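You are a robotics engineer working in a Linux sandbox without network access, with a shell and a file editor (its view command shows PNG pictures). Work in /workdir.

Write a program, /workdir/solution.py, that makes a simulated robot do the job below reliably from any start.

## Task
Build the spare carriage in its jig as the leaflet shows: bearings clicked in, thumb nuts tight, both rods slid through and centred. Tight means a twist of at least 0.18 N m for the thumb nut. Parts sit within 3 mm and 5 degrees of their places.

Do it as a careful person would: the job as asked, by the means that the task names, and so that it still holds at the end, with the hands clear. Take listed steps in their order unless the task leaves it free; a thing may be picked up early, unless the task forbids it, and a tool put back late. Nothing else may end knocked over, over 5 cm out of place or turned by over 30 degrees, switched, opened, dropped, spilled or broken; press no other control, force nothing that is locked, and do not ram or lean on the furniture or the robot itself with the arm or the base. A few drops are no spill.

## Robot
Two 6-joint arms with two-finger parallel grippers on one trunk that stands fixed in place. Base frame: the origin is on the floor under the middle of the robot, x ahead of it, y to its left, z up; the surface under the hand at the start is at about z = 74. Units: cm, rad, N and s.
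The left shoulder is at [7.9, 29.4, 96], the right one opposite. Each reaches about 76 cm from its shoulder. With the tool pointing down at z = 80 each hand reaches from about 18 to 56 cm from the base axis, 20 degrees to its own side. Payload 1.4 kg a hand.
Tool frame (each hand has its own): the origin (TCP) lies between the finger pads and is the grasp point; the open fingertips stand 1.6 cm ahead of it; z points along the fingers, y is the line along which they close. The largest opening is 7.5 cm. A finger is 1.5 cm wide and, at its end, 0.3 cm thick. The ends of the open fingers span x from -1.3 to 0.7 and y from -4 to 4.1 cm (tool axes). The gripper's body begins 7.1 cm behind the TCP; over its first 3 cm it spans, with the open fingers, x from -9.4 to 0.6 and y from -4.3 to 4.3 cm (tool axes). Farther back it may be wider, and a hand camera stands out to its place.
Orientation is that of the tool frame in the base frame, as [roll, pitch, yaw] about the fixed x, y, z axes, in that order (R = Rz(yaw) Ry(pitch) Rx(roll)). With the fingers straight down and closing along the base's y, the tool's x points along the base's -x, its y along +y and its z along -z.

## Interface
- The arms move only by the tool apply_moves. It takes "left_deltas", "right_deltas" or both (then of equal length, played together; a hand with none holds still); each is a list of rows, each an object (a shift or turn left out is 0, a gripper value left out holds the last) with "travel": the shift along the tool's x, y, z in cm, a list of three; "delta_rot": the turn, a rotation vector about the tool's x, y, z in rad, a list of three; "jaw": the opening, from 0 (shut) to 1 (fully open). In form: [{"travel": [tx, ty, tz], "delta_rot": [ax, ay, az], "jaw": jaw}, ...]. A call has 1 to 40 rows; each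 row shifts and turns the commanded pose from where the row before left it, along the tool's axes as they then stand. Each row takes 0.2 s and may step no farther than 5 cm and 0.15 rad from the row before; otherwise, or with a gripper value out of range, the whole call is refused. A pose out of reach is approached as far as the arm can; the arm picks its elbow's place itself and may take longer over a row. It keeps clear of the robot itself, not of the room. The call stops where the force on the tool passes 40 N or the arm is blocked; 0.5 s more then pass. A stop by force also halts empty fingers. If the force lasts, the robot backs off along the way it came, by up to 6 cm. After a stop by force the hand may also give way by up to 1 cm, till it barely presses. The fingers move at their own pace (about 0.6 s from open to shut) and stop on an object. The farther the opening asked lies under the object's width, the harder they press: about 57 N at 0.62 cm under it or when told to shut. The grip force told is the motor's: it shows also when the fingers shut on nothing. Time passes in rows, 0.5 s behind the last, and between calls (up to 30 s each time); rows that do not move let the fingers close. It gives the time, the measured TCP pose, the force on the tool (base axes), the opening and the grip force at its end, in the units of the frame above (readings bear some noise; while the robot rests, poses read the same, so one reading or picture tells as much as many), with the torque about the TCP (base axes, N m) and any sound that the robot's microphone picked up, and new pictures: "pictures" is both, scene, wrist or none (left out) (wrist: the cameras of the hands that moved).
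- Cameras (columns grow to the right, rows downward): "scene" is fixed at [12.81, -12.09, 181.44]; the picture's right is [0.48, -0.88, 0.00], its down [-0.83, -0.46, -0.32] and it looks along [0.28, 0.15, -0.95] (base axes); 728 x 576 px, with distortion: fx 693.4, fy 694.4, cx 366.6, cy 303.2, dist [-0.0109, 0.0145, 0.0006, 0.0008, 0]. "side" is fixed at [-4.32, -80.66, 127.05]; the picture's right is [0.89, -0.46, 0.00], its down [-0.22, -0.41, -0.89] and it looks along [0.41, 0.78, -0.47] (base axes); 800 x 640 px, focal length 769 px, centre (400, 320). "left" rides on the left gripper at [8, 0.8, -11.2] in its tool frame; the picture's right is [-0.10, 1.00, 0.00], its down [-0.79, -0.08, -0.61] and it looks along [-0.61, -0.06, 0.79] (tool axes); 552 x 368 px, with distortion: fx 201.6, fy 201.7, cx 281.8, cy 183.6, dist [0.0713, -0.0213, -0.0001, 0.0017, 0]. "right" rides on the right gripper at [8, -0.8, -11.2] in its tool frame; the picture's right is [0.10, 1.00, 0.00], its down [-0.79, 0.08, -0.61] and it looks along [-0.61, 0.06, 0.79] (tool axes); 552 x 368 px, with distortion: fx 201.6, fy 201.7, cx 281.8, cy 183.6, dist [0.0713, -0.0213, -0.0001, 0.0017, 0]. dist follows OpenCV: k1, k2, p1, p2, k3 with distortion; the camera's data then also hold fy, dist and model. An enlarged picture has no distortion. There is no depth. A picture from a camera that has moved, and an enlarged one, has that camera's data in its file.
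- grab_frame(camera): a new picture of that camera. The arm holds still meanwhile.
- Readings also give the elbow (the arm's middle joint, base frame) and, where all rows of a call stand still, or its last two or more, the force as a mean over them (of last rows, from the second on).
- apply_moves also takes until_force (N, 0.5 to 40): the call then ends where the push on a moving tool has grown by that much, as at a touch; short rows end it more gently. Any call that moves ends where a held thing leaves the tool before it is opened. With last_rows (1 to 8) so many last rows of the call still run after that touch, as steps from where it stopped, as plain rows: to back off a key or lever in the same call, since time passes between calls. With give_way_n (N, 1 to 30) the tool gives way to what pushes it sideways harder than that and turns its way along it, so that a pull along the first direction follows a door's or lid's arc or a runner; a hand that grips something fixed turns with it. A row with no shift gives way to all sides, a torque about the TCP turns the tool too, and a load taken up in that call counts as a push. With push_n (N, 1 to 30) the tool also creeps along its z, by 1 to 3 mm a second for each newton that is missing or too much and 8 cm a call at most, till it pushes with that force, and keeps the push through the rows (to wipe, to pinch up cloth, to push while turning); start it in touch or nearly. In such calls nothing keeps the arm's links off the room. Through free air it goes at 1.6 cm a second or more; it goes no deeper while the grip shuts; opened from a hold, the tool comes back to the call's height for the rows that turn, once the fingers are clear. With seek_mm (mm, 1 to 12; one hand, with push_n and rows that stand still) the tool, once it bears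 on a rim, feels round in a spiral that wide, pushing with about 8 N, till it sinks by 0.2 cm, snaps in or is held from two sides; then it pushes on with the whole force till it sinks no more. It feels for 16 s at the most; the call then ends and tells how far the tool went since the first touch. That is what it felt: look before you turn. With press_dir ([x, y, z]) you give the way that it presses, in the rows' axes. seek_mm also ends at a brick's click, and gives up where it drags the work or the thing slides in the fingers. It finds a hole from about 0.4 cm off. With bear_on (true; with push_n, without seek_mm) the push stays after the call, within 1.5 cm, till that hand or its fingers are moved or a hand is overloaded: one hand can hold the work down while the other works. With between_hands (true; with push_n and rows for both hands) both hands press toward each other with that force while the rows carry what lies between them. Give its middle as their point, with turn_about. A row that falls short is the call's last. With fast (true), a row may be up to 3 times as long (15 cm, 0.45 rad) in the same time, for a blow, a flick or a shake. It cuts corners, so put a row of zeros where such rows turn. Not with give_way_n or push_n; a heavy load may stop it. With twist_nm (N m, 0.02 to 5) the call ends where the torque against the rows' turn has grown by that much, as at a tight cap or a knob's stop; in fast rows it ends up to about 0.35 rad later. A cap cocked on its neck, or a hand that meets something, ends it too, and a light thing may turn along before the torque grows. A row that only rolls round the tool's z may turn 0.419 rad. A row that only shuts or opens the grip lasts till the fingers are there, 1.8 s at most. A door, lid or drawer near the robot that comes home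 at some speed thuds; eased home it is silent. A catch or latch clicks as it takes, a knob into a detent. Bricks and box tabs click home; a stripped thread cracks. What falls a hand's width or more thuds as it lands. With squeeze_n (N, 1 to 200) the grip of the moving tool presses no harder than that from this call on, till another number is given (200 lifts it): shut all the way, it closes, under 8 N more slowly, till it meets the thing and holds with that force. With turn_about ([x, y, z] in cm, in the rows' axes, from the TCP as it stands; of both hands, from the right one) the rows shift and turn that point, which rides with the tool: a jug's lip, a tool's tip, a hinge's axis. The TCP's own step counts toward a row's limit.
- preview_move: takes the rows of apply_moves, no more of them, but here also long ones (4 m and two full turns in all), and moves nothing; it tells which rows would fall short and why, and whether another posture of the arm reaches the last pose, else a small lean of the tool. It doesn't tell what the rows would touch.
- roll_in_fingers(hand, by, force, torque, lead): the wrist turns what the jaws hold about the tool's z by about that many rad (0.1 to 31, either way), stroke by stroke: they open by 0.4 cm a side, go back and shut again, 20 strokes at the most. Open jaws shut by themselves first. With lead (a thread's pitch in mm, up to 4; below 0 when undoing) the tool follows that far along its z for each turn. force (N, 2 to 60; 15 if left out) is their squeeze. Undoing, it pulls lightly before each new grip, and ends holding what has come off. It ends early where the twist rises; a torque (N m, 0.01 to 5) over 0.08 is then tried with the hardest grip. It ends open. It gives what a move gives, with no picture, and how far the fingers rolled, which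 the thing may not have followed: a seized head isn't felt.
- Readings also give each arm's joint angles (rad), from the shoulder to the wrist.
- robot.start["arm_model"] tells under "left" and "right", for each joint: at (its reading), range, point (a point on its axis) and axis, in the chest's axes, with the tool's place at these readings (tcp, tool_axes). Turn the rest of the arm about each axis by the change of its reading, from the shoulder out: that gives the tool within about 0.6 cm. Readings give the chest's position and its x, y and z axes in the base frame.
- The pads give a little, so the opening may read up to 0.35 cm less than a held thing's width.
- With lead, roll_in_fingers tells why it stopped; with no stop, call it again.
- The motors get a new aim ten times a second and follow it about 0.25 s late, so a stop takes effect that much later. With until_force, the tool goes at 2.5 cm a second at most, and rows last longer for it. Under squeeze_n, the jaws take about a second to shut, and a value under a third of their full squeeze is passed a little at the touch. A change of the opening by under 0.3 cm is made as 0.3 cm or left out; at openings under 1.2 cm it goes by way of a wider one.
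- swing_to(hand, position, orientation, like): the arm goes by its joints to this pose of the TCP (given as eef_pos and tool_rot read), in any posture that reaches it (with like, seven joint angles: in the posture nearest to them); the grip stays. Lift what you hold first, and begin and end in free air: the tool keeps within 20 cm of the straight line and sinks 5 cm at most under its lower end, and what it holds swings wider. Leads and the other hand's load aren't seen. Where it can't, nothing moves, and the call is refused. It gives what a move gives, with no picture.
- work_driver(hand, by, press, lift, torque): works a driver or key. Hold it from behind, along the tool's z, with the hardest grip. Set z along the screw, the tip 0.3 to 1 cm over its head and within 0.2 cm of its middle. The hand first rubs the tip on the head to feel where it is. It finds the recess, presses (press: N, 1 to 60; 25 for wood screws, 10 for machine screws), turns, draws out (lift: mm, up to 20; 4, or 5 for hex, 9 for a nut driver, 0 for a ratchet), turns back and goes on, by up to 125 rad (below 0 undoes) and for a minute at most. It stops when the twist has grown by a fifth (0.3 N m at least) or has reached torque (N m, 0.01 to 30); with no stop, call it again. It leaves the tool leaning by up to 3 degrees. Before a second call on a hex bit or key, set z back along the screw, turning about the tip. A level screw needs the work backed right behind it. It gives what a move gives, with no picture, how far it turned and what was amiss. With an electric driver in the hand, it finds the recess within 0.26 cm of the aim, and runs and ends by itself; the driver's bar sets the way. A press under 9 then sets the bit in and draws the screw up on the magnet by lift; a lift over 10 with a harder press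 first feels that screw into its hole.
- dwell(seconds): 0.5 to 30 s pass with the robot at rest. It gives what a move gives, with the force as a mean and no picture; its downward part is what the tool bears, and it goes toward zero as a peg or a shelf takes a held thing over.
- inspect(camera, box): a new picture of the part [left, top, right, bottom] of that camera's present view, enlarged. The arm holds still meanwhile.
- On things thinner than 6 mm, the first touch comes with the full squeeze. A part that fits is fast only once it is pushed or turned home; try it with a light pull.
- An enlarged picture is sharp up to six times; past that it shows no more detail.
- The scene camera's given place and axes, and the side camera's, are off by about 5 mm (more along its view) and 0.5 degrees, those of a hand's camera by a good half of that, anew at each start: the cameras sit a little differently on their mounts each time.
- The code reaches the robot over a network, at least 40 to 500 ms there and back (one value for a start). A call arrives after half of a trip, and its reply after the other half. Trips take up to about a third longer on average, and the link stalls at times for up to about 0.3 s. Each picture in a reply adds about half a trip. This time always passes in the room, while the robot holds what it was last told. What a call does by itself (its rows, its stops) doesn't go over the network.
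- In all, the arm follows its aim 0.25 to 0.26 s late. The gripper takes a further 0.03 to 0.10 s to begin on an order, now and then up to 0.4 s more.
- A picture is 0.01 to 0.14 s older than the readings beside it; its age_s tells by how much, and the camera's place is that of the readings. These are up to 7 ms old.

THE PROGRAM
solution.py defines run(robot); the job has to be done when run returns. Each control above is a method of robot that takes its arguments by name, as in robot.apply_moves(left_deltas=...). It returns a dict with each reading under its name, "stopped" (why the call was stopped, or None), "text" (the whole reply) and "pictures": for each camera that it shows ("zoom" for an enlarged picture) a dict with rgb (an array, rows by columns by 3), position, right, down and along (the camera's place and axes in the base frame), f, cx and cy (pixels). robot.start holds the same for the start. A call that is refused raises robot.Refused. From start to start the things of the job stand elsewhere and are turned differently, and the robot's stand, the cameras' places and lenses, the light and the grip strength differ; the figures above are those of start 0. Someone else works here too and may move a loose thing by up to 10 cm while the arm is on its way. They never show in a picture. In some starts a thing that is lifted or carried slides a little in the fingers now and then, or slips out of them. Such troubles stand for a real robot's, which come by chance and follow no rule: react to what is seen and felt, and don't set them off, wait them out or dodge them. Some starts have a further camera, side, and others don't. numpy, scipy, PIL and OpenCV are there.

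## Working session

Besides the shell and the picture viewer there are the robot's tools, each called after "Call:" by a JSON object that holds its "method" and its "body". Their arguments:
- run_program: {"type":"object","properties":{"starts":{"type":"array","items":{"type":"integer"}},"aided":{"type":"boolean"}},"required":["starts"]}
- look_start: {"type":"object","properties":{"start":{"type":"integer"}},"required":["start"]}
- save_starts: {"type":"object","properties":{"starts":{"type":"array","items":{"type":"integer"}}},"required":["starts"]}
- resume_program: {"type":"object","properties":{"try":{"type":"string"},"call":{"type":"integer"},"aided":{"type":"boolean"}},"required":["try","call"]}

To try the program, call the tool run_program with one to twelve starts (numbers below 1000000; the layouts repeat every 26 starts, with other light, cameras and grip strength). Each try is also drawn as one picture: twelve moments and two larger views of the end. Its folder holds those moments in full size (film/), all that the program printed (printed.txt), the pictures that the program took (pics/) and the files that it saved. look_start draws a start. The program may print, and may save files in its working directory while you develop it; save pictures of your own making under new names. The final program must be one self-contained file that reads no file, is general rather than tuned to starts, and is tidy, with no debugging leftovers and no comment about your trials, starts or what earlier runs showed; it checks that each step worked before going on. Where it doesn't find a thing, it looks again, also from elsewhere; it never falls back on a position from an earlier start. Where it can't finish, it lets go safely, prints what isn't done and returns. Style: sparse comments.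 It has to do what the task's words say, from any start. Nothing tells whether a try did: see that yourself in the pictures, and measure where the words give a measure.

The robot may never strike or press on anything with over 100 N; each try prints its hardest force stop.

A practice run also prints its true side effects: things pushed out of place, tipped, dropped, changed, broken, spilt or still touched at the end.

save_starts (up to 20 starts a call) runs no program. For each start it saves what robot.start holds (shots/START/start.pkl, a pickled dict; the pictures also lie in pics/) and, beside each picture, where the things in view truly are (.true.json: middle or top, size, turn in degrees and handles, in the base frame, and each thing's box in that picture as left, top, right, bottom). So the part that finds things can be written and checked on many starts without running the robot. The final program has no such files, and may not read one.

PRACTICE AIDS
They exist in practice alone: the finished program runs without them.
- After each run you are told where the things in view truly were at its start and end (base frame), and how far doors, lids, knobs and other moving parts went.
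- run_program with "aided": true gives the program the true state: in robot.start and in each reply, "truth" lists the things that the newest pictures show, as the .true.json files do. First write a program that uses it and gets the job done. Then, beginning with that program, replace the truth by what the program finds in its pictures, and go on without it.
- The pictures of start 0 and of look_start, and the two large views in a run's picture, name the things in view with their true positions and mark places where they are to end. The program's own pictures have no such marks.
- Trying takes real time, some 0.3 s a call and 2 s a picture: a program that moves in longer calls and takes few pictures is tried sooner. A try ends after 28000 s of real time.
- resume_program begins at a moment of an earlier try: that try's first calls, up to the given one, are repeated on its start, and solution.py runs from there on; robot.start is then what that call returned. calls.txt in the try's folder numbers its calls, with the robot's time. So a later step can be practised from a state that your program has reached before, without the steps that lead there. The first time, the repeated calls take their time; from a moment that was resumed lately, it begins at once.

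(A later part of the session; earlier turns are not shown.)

```bash
cd /workdir && cat src/e_find.py
```

```text
# ---------------------------------------------------------------- finding things

CELL = 0.25
AREA = (14, -66, 96, 62)


def grid(z, cell=CELL, area=AREA):
    x, y = np.meshgrid(np.arange(area[0], area[2], cell), np.arange(area[1], area[3], cell), indexing="ij")
    return np.stack([x, y, np.full_like(x, z)], -1)


def look_up(pic, image, points):
    """The image's values at these points, and which of them the picture shows."""
    uv = pic.project(points)
    seen = pic.inside(uv, 1) & (pic.pose.inv()(points)[..., 2] > 3)
    return sample(image, uv), seen & (sample(shade(pic, [pic.hand], 0.3), uv) < 0.5)


def scene(pic, things):
    return [(t.kind.solids, pic.pose.inv() @ t.pose) for t in things]


def shade(pic, bodies, margin=0.0):
    """The part of the picture that these solids (with poses in the camera's axes) cover."""
    mask = np.zeros((pic.h, pic.w), np.uint8)
    for solids, pose in bodies:
        for s in solids:
            local = pose(s.corners)
            if local[:, 2].max() > 2:
                hull = cv2.convexHull(np.round(pic.pixel(local)).astype(np.int32))
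                cv2.fillConvexPoly(mask, hull, 1)
                width = round(2 * margin * pic.f / max(local[:, 2].mean(), 6))
                if width > 1:
                    cv2.polylines(mask, [hull], True, 1, width)
    return mask.astype(np.float32)


def chroma(rgb):
    light = np.log(rgb + 8)
    return np.stack([light[..., 0] - light[..., 1], light[..., 2] - light[..., 1]], -1)


def table_tint(pic, guess=None):
    """The table's hue in this picture; with no guess, it is sought from the greenest pixels."""
    hues = chroma(pic.smooth(0.8)[::4, ::4]).reshape(-1, 2)
    if guess is None:
        guess = np.median(hues[np.argsort(hues @ (1, 0.5))[:len(hues) // 10]], 0)
    for reach in (0.16, 0.08):
        near = np.linalg.norm(hues - guess, axis=1) < reach
        if near.mean() > 0.15:
            guess = np.median(hues[near], 0)
    return guess


def off_table(pic):
    """Each pixel's hue, as a difference from the table's."""
    return chroma(pic.smooth(max(0.8, pic.f / 700))) - table_tint(pic, pic.tint).astype(np.float32)


def glare(pic):
    """Wood or gold so bright that the picture's red is at its limit."""
    rgb = pic.smooth(0.8)
    return ramp(rgb[..., 0], 232, 246) * ramp(rgb[..., 2], 215, 195)


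def colours(pic):
    """How far each pixel looks like the green table, like wood or gold, and like paper."""
    red, blue = np.moveaxis(off_table(pic), -1, 0)
    green = ramp(np.hypot(red, 0.7 * blue), 0.16, 0.09)
    warm = ramp(red, 0.18, 0.28) * ramp(blue - red, -0.2, -0.35)
    paper = ramp(red, 0.07, 0.13) * ramp(blue - red, -0.3, -0.2) * ramp(pic.smooth(0.8)[..., 1], 80, 120)
    bright = glare(pic)
    return np.stack([green * (1 - bright), np.maximum(warm, bright), paper * (1 - bright)], -1).astype(np.float32)


def mosaic(pics, z):
    """The colours on one level as seen from above, each place from its best view."""
    points, total, weights = grid(z), 0.0, 1e-30
    for pic in pics:
        view, seen = look_up(pic, colours(pic), points)
        ray = points - pic.pose.p
        weight = seen * (pic.f * np.abs(ray[..., 2]) / np.linalg.norm(ray, axis=-1) ** 3) ** 6
        total, weights = total + view * weight[..., None], weights + weight
    return (total / weights[..., None]).astype(np.float32), points


def within(x, y, hx, hy):
    return (np.abs(x) < hx) & (np.abs(y) < hy)


def match(contrast, points, inside, around, yaws, size):
    """Where and how turned a shape stands out best from its surroundings."""
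    u, v = np.meshgrid(*[np.arange(-size, size + 0.01, CELL)] * 2, indexing="ij")
    found = []
    for yaw in yaws:
        x, y = (u * math.cos(a) + v * math.sin(a) for a in (yaw, yaw + math.pi / 2))
        a, b = inside(x, y), around(x, y) & ~inside(x, y)
        score = cv2.filter2D(contrast, -1, (a / a.sum() - b / b.sum()).astype(np.float32), borderType=cv2.BORDER_CONSTANT)
        i = np.unravel_index(score.argmax(), score.shape)
        found.append((score[i] / 2, Pose(rot(yaw * UP), points[i])))
    return max(found, key=lambda f: f[0])


def covered(points, things, margin):
    """Which points lie over or under these things."""
    mask = np.zeros(points.shape[:-1], bool)
    for thing in things:
        local, corners = thing.pose.inv()(points), thing.kind.points
        mask |= np.all(np.abs(local - (corners.max(0) + corners.min(0)) / 2)[..., :2] < np.ptp(corners, axis=0)[:2] / 2 + margin, -1)
    return mask


def find_slab(pics, z, hx, hy, taken):
    """Searches for a wooden or golden oblong away from the things already found."""
    view, points = mosaic(pics, z)
    contrast = np.where(covered(points, taken, 0.3), -0.3, view[..., 1] - view[..., 0]).astype(np.float32)
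    return match(contrast, points, lambda x, y: within(x, y, hx, hy), lambda x, y: within(x, y, hx + 1.5, hy + 1.5),
                 np.arange(-90, 90, 3) * RAD, math.ceil(math.hypot(hx, hy)) + 2)


def find_rod(pics, table, taken):
    """Searches for a long thin stripe on the table."""
    view, points = mosaic(pics, TABLE + 0.4)
    thin = cv2.morphologyEx(1 - view[..., 0], cv2.MORPH_TOPHAT, cv2.getStructuringElement(cv2.MORPH_ELLIPSE, (9, 9)))
    thin[covered(points, taken, 0.3) | (inset(table, points) < 0.5)] = 0
    merit, pose = match(2 * thin, points, lambda x, y: within(x, y, 0.4, 10), lambda x, y: within(x, y, 1.4, 11),
                        np.arange(-90, 90, 1.5) * RAD, 12)
    return merit, pose @ Pose(ALONG)


def find_askew(pic, rest):
    """Searches a close picture for a rod that lies anyhow on or beside its rest; gives its pose, or None."""
    image, camera, choices = pic.smooth(1.5), pic.pose.inv(), []
    gx, gy = (cv2.Sobel(image, cv2.CV_32F, dx, 1 - dx, scale=0.25) for dx in (1, 0))
    asides, lengths = np.arange(-10, 10, 0.1), np.linspace(-9, 9, 24)
    for (height, slope), yaw in itertools.product(((2.1, 0), (1.6, 0.12), (1.6, -0.12), (0.4, 0)), np.arange(-45, 45, 0.7) * RAD):
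        axis = rest.R @ unit(vec(math.sin(yaw), math.cos(yaw), slope))
        centres = rest(np.c_[asides, 0 * asides, height + 0 * asides])
        line = camera((centres[:, None] + lengths[:, None] * axis).reshape(-1, 3))
        side = np.cross(line, camera.R @ axis)
        side *= 0.4 / np.linalg.norm(side, axis=1, keepdims=True)
        edges = pic.pixel(line + side), pic.pixel(line - side)
        normal = (edges[0] - edges[1]) / np.linalg.norm(edges[0] - edges[1], axis=1, keepdims=True)
        strengths = []
        for uv in edges:
            u, v = np.clip(np.round(uv), 0, np.array(image.shape[1::-1]) - 1).astype(int).T
            strength = np.linalg.norm(normal[:, :1] * gx[v, u] + normal[:, 1:] * gy[v, u], axis=1)
            strengths.append(np.minimum(strength, 12) * pic.inside(uv, 2))
        merits = np.minimum(*strengths).reshape(len(asides), -1).mean(1)
        choices.append((merits.max(), Pose(about(axis), centres[merits.argmax()])))
    firm, fits = stiffness(0.5, 0.04), []
    for _, pose in sorted(choices, key=lambda c: -c[0])[:8]:
        pose = camera @ pose
        shift, clearness = max((rod_end([pic], pose, [pic.hand], end, 4.0) for end in (-1, 1)), key=lambda e: e[1])
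        fits.append(Fit([pic], ROD.solids, pose @ Pose(p=shift * (clearness > 3) * UP), firm, [pic.hand], (6, 4, 3, 2.5)))
    fit = max(fits, key=lambda f: f.support * min(1, f.count / 150))
    note('askew', fit.support, fit.count, rest.inv()((pic.pose @ fit.pose).p), (rest.inv() @ pic.pose @ fit.pose).R[:, 2]); snap('askew', fit, [pic])  #DBG
    return pic.pose @ fit.pose if fit.support > 0.55 and fit.count > 100 else None


def find_leaflet(pics):
    view, points = mosaic(pics, TABLE)
    return match(view[..., 2] - view[..., 0], points, lambda x, y: within(x - 0.6, y, 0.6, 21),
                 lambda x, y: within(x + 0.4, y, 1.6, 23), np.arange(-45, 45, 1.5) * RAD, 24)


def find_table(pics):
    """The outline of the table's top, as far as it was seen."""
    view, points = mosaic(pics, TABLE)
    green = cv2.morphologyEx((view[..., 0] > 0.5).astype(np.uint8), cv2.MORPH_OPEN, np.ones((5, 5)))
    labels, n = ndimage.label(green)
    large = np.flatnonzero(np.bincount(labels.ravel(), minlength=n + 1)[1:] > 1500) + 1
    hull = cv2.convexHull(points[np.isin(labels, large)][:, :2].astype(np.float32))
    return prism(cv2.approxPolyDP(hull, 0.4, True)[:, 0], TABLE - 1, TABLE, ANY)


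def inset(table, points):
    """How far these points lie inside the table's outline."""
    return np.min(table.offsets[:-2] - points @ table.normals[:-2].T, -1)


def find_jig(pic):
    """Searches a picture for four dark clips on a yellow plate; gives the best fit."""
    cell = 0.4
    points = grid(DECK + 0.3, cell)
    light = pic.smooth(0.8)[..., 1]
    warm, seen = look_up(pic, colours(pic)[..., 1] * ramp(light / np.median(light), 0.45, 0.7), points)
    u, v = np.meshgrid(*[np.arange(-24, 25) * cell] * 2, indexing="ij")
    found = []
    for yaw in np.arange(-90, 90, 10) * RAD:
        for scale in (0.88, 1.0, 1.13):
            x, y = (np.abs(u * math.cos(a) + v * math.sin(a)) / scale for a in (yaw, yaw + math.pi / 2))
            clips = within(x - 4.2, y - 3.6, 1.0, 1.4)
            plate = within(x, y, 7, 7.5) & ~within(x - 4.2, y - 3.6, 1.5, 2.0)
            score = cv2.filter2D(warm * seen, -1, (plate / plate.sum() - clips / clips.sum()).astype(np.float32))
            i = np.unravel_index(score.argmax(), score.shape)
            found.append((score[i], yaw, scale, vec(*points[i][:2], DECK)))
    fits = []
    for _, yaw, scale, place in sorted(found, key=lambda f: -f[0])[:6]:
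        pose = pic.pose.inv() @ Pose(rot(yaw * UP), place)
        pose = slide(pic, JIG, Pose(pose.R, pose.p / scale), [pic.hand], 12, turns=np.arange(-2, 3) * 0.04)
        fits.append(Fit([pic], JIG, pose, stiffness(3, 0.08), [pic.hand], reaches=(10, 7, 4, 2.5)))
    return max(fits, key=lambda fit: fit.support * min(fit.count, 150))


def rod_end(pics, pose, others, end, span):
    """How far along the axis one end of a rod is seen from where it should be, and how clearly."""
    shifts, steps = np.arange(-span, span + 0.01, 0.04), vec(-1, 0, 1)
    score = -6 * np.abs(shifts) / span
    for pic in pics:
        def strength(outline, points):
            uv = pic.pixel(pose(points))
            return (ramp(outline.response(uv, steps, 1.0).max(1), 3, 14) - 0.4) * pic.inside(uv, 3)

        sides = Outline(pic, [cylinder(0.4, end * (10 - span), end * (10 + span), STEEL, n=16)], pose, others)
        sides.keep(np.abs(end * sides.points[:, 2] - 10) < span - 0.01)
        if len(sides.points):
            score += (end * (sides.points[:, 2] - shifts[:, None]) < 10) @ strength(sides, sides.points)
        rim = Outline(pic, ROD.solids, pose, others, 2.0, margin=-100)
        rim.keep(end * rim.points[:, 2] > 9.85)
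        if len(rim.points):
            score += [np.sum(strength(rim, rim.points + s * UP) - strength(rim, rim.points * (0.4, 0.4, 1) + s * UP))
                      for s in shifts]
    shift = shifts[score.argmax()]
    return shift, score.max() - score[np.abs(shifts - shift) > 0.35].max()


def rod_tip(pic, pose):
    """The shift across the view that takes a held rod's far end to where it is seen, or None."""
    eye, tip, axis = pose.inv().p, pose(9.9 * UP), pose.R[:, 2]
    facing = math.atan2(eye[1], eye[0]) + np.linspace(-1.35, 1.35, 19)
    rim = pose(np.c_[0.4 * np.cos(facing), 0.4 * np.sin(facing), np.full(19, 9.9)])
    shifts, way = np.arange(-1.1, 0.9, 0.02), unit(axis - unit(tip) * (unit(tip) @ axis))
    uv = pic.pixel(rim[:, None] + shifts[:, None] * way)
    side = pic.f / tip[2] * 0.04 * unit(np.diff(pic.pixel(rim[[0, -1]]), axis=0)[0])
    clear = np.all([np.isinf(cast(pic, [pic.hand], (uv + d).reshape(-1, 2))[0]) for d in (side, -side)], 0).reshape(19, -1)
    clear, colours = clear[:, 4:] & clear[:, :-4], sample(pic.smooth(1.0), uv)
    change = np.minimum(np.linalg.norm(colours[:, 4:] - colours[:, :-4], axis=2), 80)
    strength = np.sum(change * clear, 0) / np.maximum(clear.sum(0), 1)
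    peaks = np.flatnonzero((strength == ndimage.maximum_filter1d(strength, 9)) & (strength > max(15, 0.4 * strength.max())))
    note('  tip', [(round(shifts[2 + i], 2), int(strength[i]), int(clear[:, i].sum())) for i in peaks[:3]])  #DBG
    if len(peaks) and strength[peaks[0]] > 40 and clear[:, peaks[0]].sum() > 1:
        return shifts[2 + peaks[0]] * way
    return None


def nut_bore(pic, pose):
    """How clearly a nut's bore, in a plain face, is seen where this pose puts it: from 0 to 1."""
    facing, light = -unit(pose.p) @ pose.R[:, 2], np.log(pic.smooth(0.8) + 8)
    bore, around = (sample(light, pic.pixel(pose(ring(r, top if facing > 0 else -bottom, 24))))
                    for r, top, bottom in ((0.18, 0.65, 0.58), (0.53, 0.65, 0.65)))
    face = np.median(around, 0)
    contrast = np.percentile(np.linalg.norm(bore - face, axis=1), 40)
    return contrast / (contrast + np.percentile(np.linalg.norm(around - face, axis=1), 85) + 0.1) if abs(facing) > 0.25 else 0.6


def attitudes(kind):
    """The directions in which a loose part's axis may point."""
    rings = [(0, 1), (28, 6), (58, 10)] + ([(90, 12), (180, 1)] if kind is NUT else [(90, 24)])
    return [math.cos(tilt * RAD) * UP + math.sin(tilt * RAD) * level(2 * math.pi * k / n)
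            for tilt, n in rings for k in range(n // 2 if n == 24 else n)]


def floor_at(things, point, margin=0.0):
    """The height of what a part at this place rests on."""
    tops = [TABLE]
    for t in things:
        if t.kind in (BOARD, HOLDER, CARRIAGE, COVER, COVER_REST, ROD_REST):
            slab, local = t.kind.solids[0].corners, t.pose.inv()(point)
            top = t.pose.p[2] + slab[:, 2].max()
            if within(local[0], local[1], *slab[:, :2].max(0) + margin) and (t.kind is not COVER or point[2] > top - 1):
                tops.append(top + 0.3 * (t.kind is CARRIAGE and within(abs(local[0]) - 4.2, abs(local[1]) - 3.6, 0.9, 1.3)))
    return max(tops)


class PartFinder:
    """Finds small parts in one picture by their hue, and fits their outlines."""

    def __init__(self, pic, things, table, doubt=0.5):
        self.pic, self.things, self.table = pic, things, table
        seen = lambda kinds: scene(pic, [t for t in things if t.kind in kinds])
        self.hue = off_table(pic)
        wood = shade(pic, seen([BOARD, HOLDER, COVER, COVER_REST, ROD_REST]), doubt) > 0
        warm = wood & (colours(pic)[..., 1] > 0.8)
        tint = np.median(self.hue[warm], 0) if warm.sum() > 400 else vec(0.34, -0.23)
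        distance = np.linalg.norm(self.hue, axis=2)
        distance[wood] = np.minimum(distance, np.linalg.norm(self.hue - tint, axis=2) - 0.04)[wood]
        distance[wood & (glare(pic) > 0.5) & (self.hue[..., 1] > tint[1] - 0.15)] = 0
        mounted = scene(pic, [t for t in things if t.mounted])
        dark = [([s for s in solids if s.material[-1] != WOOD and s.material[-1] != GOLD], pose)
                for solids, pose in seen([CARRIAGE, HOLDER, ROD, LEAFLET])]
        self.hidden = np.maximum(shade(pic, dark + mounted, doubt), shade(pic, [pic.hand], 0.25))
        light = pic.smooth(0.8)[..., 1]
        black = ramp(light / np.median(light), 0.33, 0.22)
        self.odd = (np.maximum(ramp(distance, 0.06, 0.15), black) * (1 - self.hidden)).astype(np.float32)
        self.others = [pic.hand] + seen([BOARD, HOLDER, COVER])

    def shows(self, point):
        uv = self.pic.project(footprint(point, 1.0, 0.5))
        return self.pic.inside(uv).all() and sample(self.hidden, uv).mean() < 0.15

    def seeds(self):
        points = grid(TABLE + 1)
        odd, seen = look_up(self.pic, self.odd, points)
        odd = cv2.GaussianBlur(odd * seen * (inset(self.table, points) > -0.5), (0, 0), 0.45 / CELL)
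        peaks = (odd > 0.3) & (odd == cv2.dilate(odd, np.ones((9, 9))))
        found = []
        for point in points[peaks][np.argsort(-odd[peaks])]:
            if inset(self.table, point) > 0.3 and all(norm(point - p) > 1.3 for p in found):
                found.append(point)
        return found

    def kinds(self, uv, scale):
        """The kinds of part that have the hue seen here."""
        around = uv + 0.5 * scale * np.stack(np.meshgrid(*[np.linspace(-1, 1, 7)] * 2), -1)
        odd = sample(self.odd, around) > 0.5
        if odd.sum() < 6:
            return []
        red, blue = np.median(sample(self.hue, around)[odd], 0)
        if blue - red > 0.45:
            return [IDLER]
        return [NUT] if blue < -0.15 else [NUT, BEARING, SPACER]

    def outlines(self, kind, uv, scale):
        """Poses at which this kind's silhouette covers the odd pixels, the best first."""
        pic, k, m = self.pic, scale / 12, 48
        around = uv + k * np.stack(np.meshgrid(*[np.arange(-m, m + 1)] * 2), -1)
        known = (1 - sample(self.hidden, around)) * pic.inside(around)
        odd = (sample(self.odd, around) * known + 0.3 * (1 - known)).astype(np.float32)
        floor, found = floor_at(self.things, pic.on_level(uv, TABLE + 1.3)), []
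        for axis in attitudes(kind):
            z = floor + kind.extent(axis)
            pose, mask = Pose(about(axis), pic.on_level(uv, z)), np.zeros((69, 69), np.uint8)
            for s in kind.solids:
                px = (pic.project(pose(s.corners)) - uv) / k + 34
                cv2.fillConvexPoly(mask, cv2.convexHull(np.round(px * 8).astype(np.int32)), 1, shift=3)
            rim = cv2.dilate(mask, np.ones((9, 9))) - mask
            score = cv2.matchTemplate(odd, (mask / mask.sum() - rim / rim.sum()).astype(np.float32), cv2.TM_CCORR)
            v, u = np.unravel_index(score.argmax(), score.shape)
            usual = abs(axis[2]) < 0.1 if kind is BEARING else axis[2] > 0.99
            found.append((score[v, u] + 0.04 * usual, Pose(pose.R, pic.on_level(uv + k * vec(u - 14, v - 14), z))))
        return sorted(found, key=lambda f: -f[0])

    def face(self, kind, pose):
        """Brightness round the bore at the end that faces the camera, against the surroundings."""
        pic, light = self.pic, self.pic.smooth(0.8)[..., 1]
        facing = -unit(pose.p) @ pose.R[:, 2]
        uv = pic.pixel(pose(ring(0.8 if kind is NUT else 0.5, math.copysign(kind.half, facing), 16)))
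        uv = uv[pic.inside(uv) & (sample(self.hidden, uv) < 0.5)]
        near = (shade(pic, [(kind.solids, pose)], 1.5) > 0) & (self.odd < 0.2) & (self.hidden < 0.5)
        if abs(facing) < 0.3 or len(uv) < 6 or not near.any():
            return None
        return np.median(sample(light, uv)) / np.percentile((np.where(self.hue[..., 0] > 0.2, 0.85, 1) * light)[near], 70)

    def shine(self, kind, pose):
        """How streaky the part's side is, from 0 (matt) to 1 (polished)."""
        side = np.vstack([ring(kind.radius, z * kind.half, 48) for z in (-0.5, 0, 0.5)])
        front = (side * (1, 1, 0)) @ pose.R.T @ -unit(pose.p) > 0.45 * kind.radius
        light = np.log(sample(self.pic.smooth(0.8), self.pic.pixel(pose(side)))[:, 1] + 8)
        streaks = np.abs(light - np.roll(light, 2))[front & np.roll(front, 2)]
        return ramp(streaks.mean(), 0.07, 0.14) if len(streaks) > 8 else 0.5

    def likeness(self, kind, pose, grey):
        """A bearing shines and has dark ends, a spacer is matt and bright, and a nut is grey only where it glares."""
        upward = abs((self.pic.pose.R @ pose.R)[2, 2])
        usual = 0.1 * (upward < 0.25 if kind is BEARING else upward > 0.95)
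        if kind is NUT and self.pic.f / pose.p[2] > 25:
            usual += 0.6 * (nut_bore(self.pic, pose) - 0.8)
        if not grey:
            return usual
        if kind is BEARING:
            usual -= 0.18 * (1 - self.shine(kind, pose))
        elif kind is SPACER:
            usual -= 0.35 * self.shine(kind, pose) + 0.12 * (upward < 0.95)
        face = self.face(kind, pose)
        if face is None:
            return usual + {BEARING: 0.0, SPACER: -0.15, NUT: -0.6}[kind]
        bounds = {BEARING: (1.0, 0.65), SPACER: (0.5 + 0.1 * upward, 0.75 + 0.15 * upward), NUT: (1.0, 1.25)}[kind]
        return usual + 0.6 * ramp(face, *bounds) - 0.55

    def part_at(self, point):
        pic, uv = self.pic, self.pic.project(point)
        scale, found = pic.f / pic.pose.inv()(point)[2], []
        kinds = self.kinds(uv, scale)
        for kind in kinds:
            for rank, (score, pose) in enumerate(self.outlines(kind, uv, scale)):
                if score > 0.4 and (rank < 2 or kinds == [NUT] and scale > 25 and all(t.merit < 2 for t in found)):
                    firm = stiffness(vec(0.5, 0.5, 0.3), 0.15, pic.pose.R.T)
                    fit = Fit([pic], kind.solids, pic.pose.inv() @ pose, firm, self.others, spacing=max(1.5, scale / 12),
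                              reaches=(max(3, 0.3 * scale), max(2.5, 0.12 * scale), 2.5))
                    merit = score + fit.support * min(1, fit.count / 40) + self.likeness(kind, fit.pose, len(kinds) > 1)
                    known = any(t.kind is kind and not t.mounted and norm(t.pose.p - pose.p) < 1.5 for t in self.things)
                    found.append(Thing(kind, pic.pose @ fit.pose, merit + 0.12 * known))
                    found[-1].info = (score, fit.support, fit.count, merit); found[-1].fit = fit  #DBG
        return max(found, key=lambda t: t.merit, default=None)

    def parts(self):
        found = [self.part_at(seed) for seed in self.seeds()]
        return distinct([t for t in found if t and t.merit > 1.15])


def distinct(things, apart=1.4):
    """The best of those that stand at one place."""
    kept = []
    for thing in sorted(things, key=lambda t: -t.merit):
        if all(norm((thing.pose.p - t.pose.p)[:2]) > apart for t in kept):
            kept.append(thing)
    return kept
```

```bash
cd /workdir && cat src/h_fetch.py
```

```text
# ---------------------------------------------------------------- fetching things

# How far from its seat a part first meets its guide, and how hard it is held (N).
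ENTRY = {BEARING: 0.6, IDLER: 1.6, SPACER: 3.6, COVER: 1.6, NUT: 1.1, ROD: 14.8}
SQUEEZE = {BEARING: 200, IDLER: 25, SPACER: 25, COVER: 40, NUT: 40, ROD: 200}
ROD_SHORT = 6.2      # a rod is let go so far before its seat, and taken anew by its end


def stations(kind, seat):
    """The poses through which the hand has to take a part at its seat, each with the lift needed there."""
    if kind is ROD:
        return [(seat @ Pose(p=-back * UP), 2) for back in (ROD_SHORT, 11, ENTRY[ROD] + 1.5)]
    if kind is NUT:
        return [(seat.moved(0.6 * UP).turned(turn * UP), 2) for turn in (0, -0.9)]
    return [(seat.moved((0 if kind is BEARING else 0.3) * UP), ENTRY[kind] + 1.2)]


def leaning(kind, axis, rods):
    """For a thing set down with this axis: how far from rest it is, and how far from how it is needed."""
    upright, flat = math.acos(min(1, abs(axis[2]))), math.asin(min(1, abs(axis[2])))
    if kind is BEARING:
        skew = math.acos(min(1, abs(unit(axis * (1, 1, 0)) @ rods)))
        return flat / 32, skew + 2 * (skew > 40 * RAD)
    if kind is NUT and (axis[2] < 0 or upright > 45 * RAD):
        return flat / 15, 4.0
    return {ROD: flat / 4, COVER: upright / 10, SPACER: upright / 22}.get(kind, upright / 32), 0.0


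class Fetcher(Bench):
    def placing(self, arm, room, kind, hold, width, place, margin, short=0.0):
        """The best of the poses in which a thing held so can be brought to its place, or so far short of it."""
        choices, back, clear = [], hold.inv(), 0.04 if kind is BEARING else CLEAR
        steep = 0.7 if kind is NUT else 0.5      # a nut held more aslant is seen edge-on, and its depth misjudged
        for seat in seatings(kind, place):
            if (seat.R @ back.R)[2, 2] < -steep:
                eases = []
                for station, lift in stations(kind, seat):
                    eases.append(room.ease(arm, (station @ back).moved(short * UP), (width + 0.65, width), clear, lift, margin))
                    if eases[-1] is None:
                        break
                else:
                    choices.append((min(eases), seat))
        return best(choices)

    def free_spots(self, room, kind, place):
        """Bare places on the table, handy for the arm that is nearest to the place."""
        base = min((arm.kin.base for arm in self.arms), key=lambda b: norm(b - place.p))
        points = grid(TABLE + 0.8, 1.5, (24, -46, 62, 46)).reshape(-1, 3)
        flat = spatial.cKDTree(room.points[room.points[:, 2] < TABLE + 8, :2])
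        free = np.minimum(flat.query(points[:, :2])[0], inset(self.table, points) - 2) * (room.slabs.distance(points - 0.5 * UP) > 0)
        free -= {COVER: 4.5, ROD: 5.5}.get(kind, 0)
        merit = 0.4 * np.minimum(free, 5) - 0.05 * np.abs(np.linalg.norm((points - base)[:, :2], axis=1) - 46)
        merit -= 0.02 * np.abs(points[:, 1] - 0.3 * base[1])
        spots = []
        for i in np.argsort(-merit):
            if free[i] > 2.6 and len(spots) < 12 and all(norm(points[i] - p) > 5 for _, p in spots):
                spots.append((merit[i], points[i]))
        return spots

    def staging(self, arm, room, kind, hold, width, spots, lenience=1.0):
        """The best way to set a thing down so that it comes to rest as it is needed."""
        attitudes = []
        for yaw, tilt in itertools.product(np.arange(24) * 15 * RAD, TILTS):
            R = tool_axes(yaw, tilt)
            lean, amiss = leaning(kind, R @ hold.R[:, 2], self.jig.R[:, 1])
            depth = -np.min(hold(kind.points) @ R[2] - R[2] @ hold.p)
            fingers = min(R[2] @ (vec(x, 0, 1.49) - hold.p) for x in (FRONT, -0.65))
            drop = max(0.03, 0.15 - fingers - depth)
            if lean < lenience * RAD and drop < 0.6 * lenience:
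                attitudes.append((1.7 * lean / RAD + amiss + 2 * drop, R, depth + drop))
        found = None
        for cost, R, height in sorted(attitudes, key=lambda a: a[0]):
            for merit, spot in spots:
                if found and 1.6 + merit - cost < found[0]:
                    break
                tool = Pose(R, vec(*spot[:2], TABLE + height) - R @ hold.p)
                ease = room.ease(arm, tool, (width + 1.0,))
                if ease is not None and (not found or ease + merit - cost > found[0]):
                    points = (tool @ hold)(kind.points)
                    if room.tree.query(points)[0].min() > 0.8 and inset(self.table, points).min() > 1:
                        found = ease + merit - cost, tool
        return found

    def choose(self, thing, place, arms, near=None):
        """The best grip: one that serves for the place as well, else one to set the thing down with."""
        room, options = self.room(thing), {}
        for grip in grips(thing):
            for arm in arms:
                ease = room.ease(arm, grip.tool, (grip.span + 0.7, grip.width), lift=3)
                if ease is not None:
                    merit = ease - grip.cost - (0.8 * near.gap(grip.tool)[1] if near else 0)
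                    merit -= sum(shift < 2 and turn < 0.45 for shift, turn in map(grip.tool.gap, self.bad_grips))
                    options[arm, grip.key] = best([(merit, arm, grip), options.get((arm, grip.key), (None,))])
        options = sorted(options.values(), key=lambda o: -o[0])
        spots = self.free_spots(room, thing.kind, place)
        for margin in (1.0, 0.6, None, 0.3) if thing.kind in SMALL else (1.0, 0.6, 0.3, None):
            found = None
            for merit, arm, grip in options:
                if found and merit + (1.3 if margin else 2.8) < found[0]:
                    break
                then = (self.placing(arm, room, thing.kind, grip.hold, grip.width, place, margin) if margin else
                        self.staging(arm, room, thing.kind, grip.hold, grip.width, spots))
                if then and (not found or merit + then[0] > found[0]):
                    found = merit + then[0], arm, grip
            if found:
                note('plan', thing.kind.name, thing.pose.p, thing.pose.R[:, 2], found[1].side, 'margin', margin, 'merit', float(found[0]), 'z', found[2].tool.R[:, 2], 'y', found[2].tool.R[:, 1])  #DBG
                return found
        return None

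    def opening(self, arm, thing, grip):
        room = self.room(thing)
        return next((grip.span + more for more in (1.8, 1.4, 1.0) if room.clearance(arm, grip.tool, grip.span + more) > 0.25),
                    grip.span + 0.7)

    def pick(self, thing, place):
        """Takes the thing up; gives the arm that holds it, or None."""
        plan = self.choose(thing, place, self.arms)
        if not plan:
            thing = self.find_again(self.approach(thing.pose.p), thing)
            plan = thing and self.choose(thing, place, self.arms)
        if not plan:
            if thing and thing.kind in SMALL:
                self.rake(thing)
            return None
        _, arm, grip = plan
        for _ in range(3):
            self.travel(arm, grip.tool.moved(5.5 * UP), grip.span + 1.8)
            thing = self.find_again(arm, thing)
            plan = thing and not self.fast(thing, place) and self.choose(thing, place, [arm], grip.tool)
            if not plan:
                return None
            before, (_, arm, grip) = grip, plan
            shift, turn = before.tool.gap(grip.tool)
            if shift < 2.5 and turn < 0.4:
                break
        else:
            self.travel(arm, grip.tool.moved(4 * UP))
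        if self.take(arm, thing, grip):
            return arm
        self.bad_grips.append(grip.tool)
        arm.trim = Pose()
        return None

    def approach(self, point):
        """Brings the nearer hand to where it sees a place closely; gives that arm."""
        arm = min(self.arms, key=lambda a: norm(a.kin.base - point))
        out = unit((point - arm.kin.base) * (1, 1, 0))
        tilt = 30 * RAD * ramp(norm(point - arm.kin.base), 45, 70)
        self.travel(arm, Pose(tool_axes(math.atan2(out[1], out[0]), tilt), point + 8 * UP - 2 * out), OPENING)
        return arm

    def take(self, arm, thing, grip):
        arm.jaw = self.opening(arm, thing, grip)
        arm.move(grip.tool.moved(3.0 * UP), 1.5)
        arm.move(grip.tool.moved(2.2 * UP))
        before = thing.pose
        if not self.measure(arm, thing):
            self.rise(arm, 4)
            return False
        tool = grip.tool.moved(thing.pose.p - before.p)
        long = 1 if thing.kind is COVER else 2
        if abs(before.R[2, long]) < 0.9:
            tool = tool.turned(swing(before.R[:, long], thing.pose.R[:, long])[2] * UP, thing.pose.p)
        arm.move(tool.moved(1.6 * UP))
        arm.settle(tool.moved(1.5 * UP), TIP, 0.12, 3)
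        arm.move(tool, 0.5, free=False)
        arm.settle(tool, TIP, 0.15, 2)
        note('at grip', arm.miss(tool, grip.hold.p))  #DBG
        if arm.miss(tool, TIP)[2] < -0.15:
            arm.press(0 * UP, 2)
        arm.shut(SQUEEZE[thing.kind])
        note('shut', float(arm.width), 'of', float(grip.width))  #DBG
        if not -min(0.6, grip.width / 2) < arm.width - grip.width < 0.15 or thing.kind is BEARING and self.heard("snap"):
            arm.open(grip.span + 1.0)
            self.rise(arm, 5)
            return False
        pitch = rotvec(arm.pose().R.T @ tool.R) * (0, 1, 0)
        arm.held, arm.gripped = thing, arm.width
        arm.hold = Pose(rot(pitch) @ grip.hold.R, arm.pose().inv()(thing.pose.p) * (1, 0, 1))
        self.rise(arm, 4.5, 1.0)
        self.measure_held(arm)
        return True

    def find_again(self, arm, thing):
        """Looks for the thing at its place and then around it; it may have been moved."""
        kind, centre = thing.kind, thing.pose.p
        if kind not in SMALL:
            self.look_around(arm, centre, 7)
            found = thing if self.measure(arm, thing) else None
        else:
            nearest = lambda radius: min((t for t in self.look_around(arm, centre, radius) if t.kind is kind),
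                                         key=lambda t: norm(t.pose.p - centre), default=None)
            found = nearest(5)
            if not found or norm(found.pose.p - centre) > 2.5:
                found = thing if self.measure(arm, thing, 0.45 if covered(centre, self.loose(CARRIAGE), 0) else 0.62) else nearest(13)
        self.things = [t for t in self.things if t not in (thing, found)] + [found] * bool(found)
        self.prune(found)
        return found

    def raking(self, thing):
        """The best stroke that draws a part to a handier place with the side of the shut fingers."""
        room, choices, centre = self.room(thing), [], thing.pose.p
        points = thing.pose(thing.kind.points)
        top = points[:, 2].max()
        for arm, skew in itertools.product(self.arms, (0, 8, -8, 18, -18, 30, -30, 45, -45)):
            out = rot(skew * RAD * UP) @ unit((centre - arm.kin.base) * (1, 1, 0))
            heading, edge = math.atan2(out[1], out[0]), np.max((points - centre) @ out)
            for length in (3, 4.5, 6):
                track = centre - np.linspace(1, length, 8)[:, None] * out
                free = min(room.tree.query(track)[0].min(), room.slabs.distance(track * (1, 1, 0) + (TABLE + 0.4) * UP).min())
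                if free < edge + 0.7:
                    break
                handy = min(free - edge, 2.5) / 2.5 - 0.25 * max(0, norm((track[-1] - arm.kin.base)[:2]) - 67.5)
                for roll, tilt, beyond in itertools.product((90, -90), range(45, 70, 4), (1.0, 0.6, 0.2, -0.3, -0.8, -1.2)):
                    R = tool_axes(heading, tilt * RAD, roll * RAD)
                    sunk = max(0, beyond) * math.tan((80 - tilt) * RAD)
                    tool = Pose(R, vec(*(centre + (edge + beyond) * out)[:2], top + 0.22 - sunk) - 1.49 * R[:, 2])
                    eases = [room.ease(arm, tool.moved(-back * out), (0.0,), 0.05, 2.5) for back in (0, length)]
                    if None not in eases:
                        choices.append((min(eases) + handy + 1.5 * min(beyond, 0.7) + sunk, arm, tool, -length * out))
        return best(choices)

    def rake(self, thing):
        for _ in range(2):
            plan = self.raking(thing)
            if not plan:
                return
            _, arm, tool, stroke = plan
            self.travel(arm, tool.moved(5 * UP + 0.3 * stroke), 0.0)
            before, thing = thing.pose.p, self.find_again(arm, thing)
            if not thing or norm(thing.pose.p - before) > 3:
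                return
        arm.move(arm.reachable(tool.moved(2 * UP)))
        plan = self.measure(arm, thing) and self.raking(thing)
        if plan and plan[1] is arm:
            _, arm, tool, stroke = plan
            note('rake', thing.kind.name, thing.pose.p, arm.side, tool.R[:, 2], tool.R[:, 0], tool.p + 1.49 * tool.R[:, 2] - thing.pose.p, stroke, 'spare', arm.solve(tool)[1])  #DBG
            if arm.pose().gap(tool)[1] > 0.3:
                self.rise(arm, 4)
                self.travel(arm, tool.moved(4 * UP))
            arm.move(tool.moved(1.5 * UP))
            arm.settle(tool.moved(1.2 * UP), TIP, 0.12, 3)
            arm.move(tool, 0.4, free=False)
            note('  at', arm.miss(tool, TIP)); arm.look_at(footprint(thing.pose.p, 3))  #DBG
            arm.glide(arm.line(tool, tool.moved(stroke), 0.3), -2.0 * UP, push=True)
            note('  end', arm.miss(tool.moved(stroke), TIP)); arm.look_at(footprint(thing.pose.p + stroke, 5))  #DBG
            arm.press(0 * UP, 2)
            thing.pose = thing.pose.moved(stroke)
        self.rise(arm, 5)

    def let_go(self, arm, more=0.7):
        thing = arm.held
        thing.pose = arm.pose() @ arm.hold
        arm.open(arm.width + more + 0.2)
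        return thing

    def lay_down(self, thing):
        """Takes it that a thing has come to rest below where it was."""
        axis, centre = thing.pose.R[:, 2], thing.pose.p
        if thing.kind is COVER:
            R, height = rot(swing(axis, UP)) @ thing.pose.R, 0.25
        else:
            axis = UP if abs(axis[2]) > 0.7 and thing.kind is not ROD else unit(axis * (1, 1, 0))
            R, height = about(axis), thing.kind.extent(axis)
        if any(covered(centre, [rest], 0) for rest in self.loose({ROD: ROD_REST, COVER: COVER_REST}.get(thing.kind))):
            thing.pose = Pose(R, vec(*centre[:2], TABLE + RESTS[thing.kind]))
        else:
            thing.pose = Pose(R, vec(*centre[:2], floor_at([t for t in self.things if t is not thing], centre) + height))

    def set_down(self, arm, place):
        kind, room = arm.held.kind, self.room(arm.held)
        spots = self.free_spots(room, kind, place)
        found = self.staging(arm, room, kind, arm.hold, arm.width, spots) or self.staging(arm, room, kind, arm.hold, arm.width, spots, 6)
        if not found:
            raise Stuck("there is no place to set the " + kind.name + " down")
        tool = found[1]
        note('stage', tool.p, (tool @ arm.hold).R[:, 2])  #DBG
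        self.travel(arm, tool.moved(4 * UP))
        arm.move(tool.moved(0.8 * UP))
        for depth in (0, 0.25, 0.5):
            arm.move(tool.moved(-depth * UP), 0.4, free=False)
            if arm.miss(tool.moved(-depth * UP), arm.hold.p)[2] < -0.15:
                break
        self.lay_down(self.let_go(arm, 1.0))
        self.rise(arm, 5)

    def search(self, kind):
        for views in (VIEWS, MORE_VIEWS):
            pics = self.scan(self.left, views) + self.scan(self.right, views)
            if views is VIEWS:
                first = pics
            if kind not in SMALL:
                self.failures = []
                self.list_large(first + pics * (views is not VIEWS), kind)
            self.list_parts(first + pics * (views is not VIEWS))
            if any(self.failed(t) < 3 for t in self.likeliest(kind)):
                return
        self.failures = []

    def lodged(self, kind, place):
        """A thing that sits on this place's guide already, or None."""
        return next((t for t in self.loose(kind) if all(arm.held is not t for arm in self.arms)
                     and norm((t.pose.p - place.p)[:2]) < 0.7 and abs(t.pose.R[:, 2] @ place.R[:, 2]) > 0.95), None)

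    def fast(self, thing, place):
        """Whether a thing must not be lifted, since the plate would come up with it."""
        return thing is self.lodged(thing.kind, place) and (thing.kind is NUT or thing.kind is BEARING and self.heard("snap"))

    def fetch(self, kind, place):
        """Ends with a part of this kind in a hand that can bring it to the place, or with one lodged there."""
        searches = 0
        for _ in range(16):
            arm, lodged = next((a for a in self.arms if a.held), None), self.lodged(kind, place)
            things = [lodged] if lodged else [t for t in self.likeliest(kind) if self.failed(t) < 3]
            if arm:
                found = not lodged and self.placing(arm, self.room(arm.held), kind, arm.hold, arm.width + 0.1, place,
                                                    0.25 * (kind is not COVER), 0.2 * (kind is BEARING))
                if found:
                    return arm, found[1]
                self.set_down(arm, place)
            elif lodged and (self.failed(lodged) or self.fast(lodged, place)):
                self.failures = []
                return None, None
            elif things:
                thing = min(things, key=lambda t: norm(t.pose.p - place.p) + 20 * self.failed(t))
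                self.failures.append(thing.pose.p)
                if self.pick(thing, place):
                    self.failures.pop()
            elif searches < 3:
                searches += 1
                self.search(kind)
        raise Stuck("no " + kind.name + " could be " + ("fetched" if things else "found"))

    def recover(self):
        """After a move was stopped: sees what the hand still holds, and gets clear."""
        arm = self.busy
        arm.read(arm.robot.dwell(seconds=1.0))
        arm.resume()
        thing, arm.held = arm.held, arm.held if arm.holds() else None
        if thing and not arm.held and arm.width > 0.4:
            arm.held, arm.gripped = thing, arm.width
            self.rise(arm, 3, 1.0)
            self.set_down(arm, self.jig)
        elif thing and not arm.held:
            thing.pose = arm.pose() @ arm.hold
            self.lay_down(thing)
        elif not thing and arm.jaw == 0 and arm.width > 0.4:
            arm.open(arm.width + 1.2)
        elif thing and thing.kind is ROD:
            arm.move(arm.reachable(arm.pose().moved(-2.5 * (arm.pose() @ arm.hold).R[:, 2])), 0.5, free=False)
        self.rise(arm, 4, 1.0)
        if arm.held:
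            self.measure_held(arm)
```

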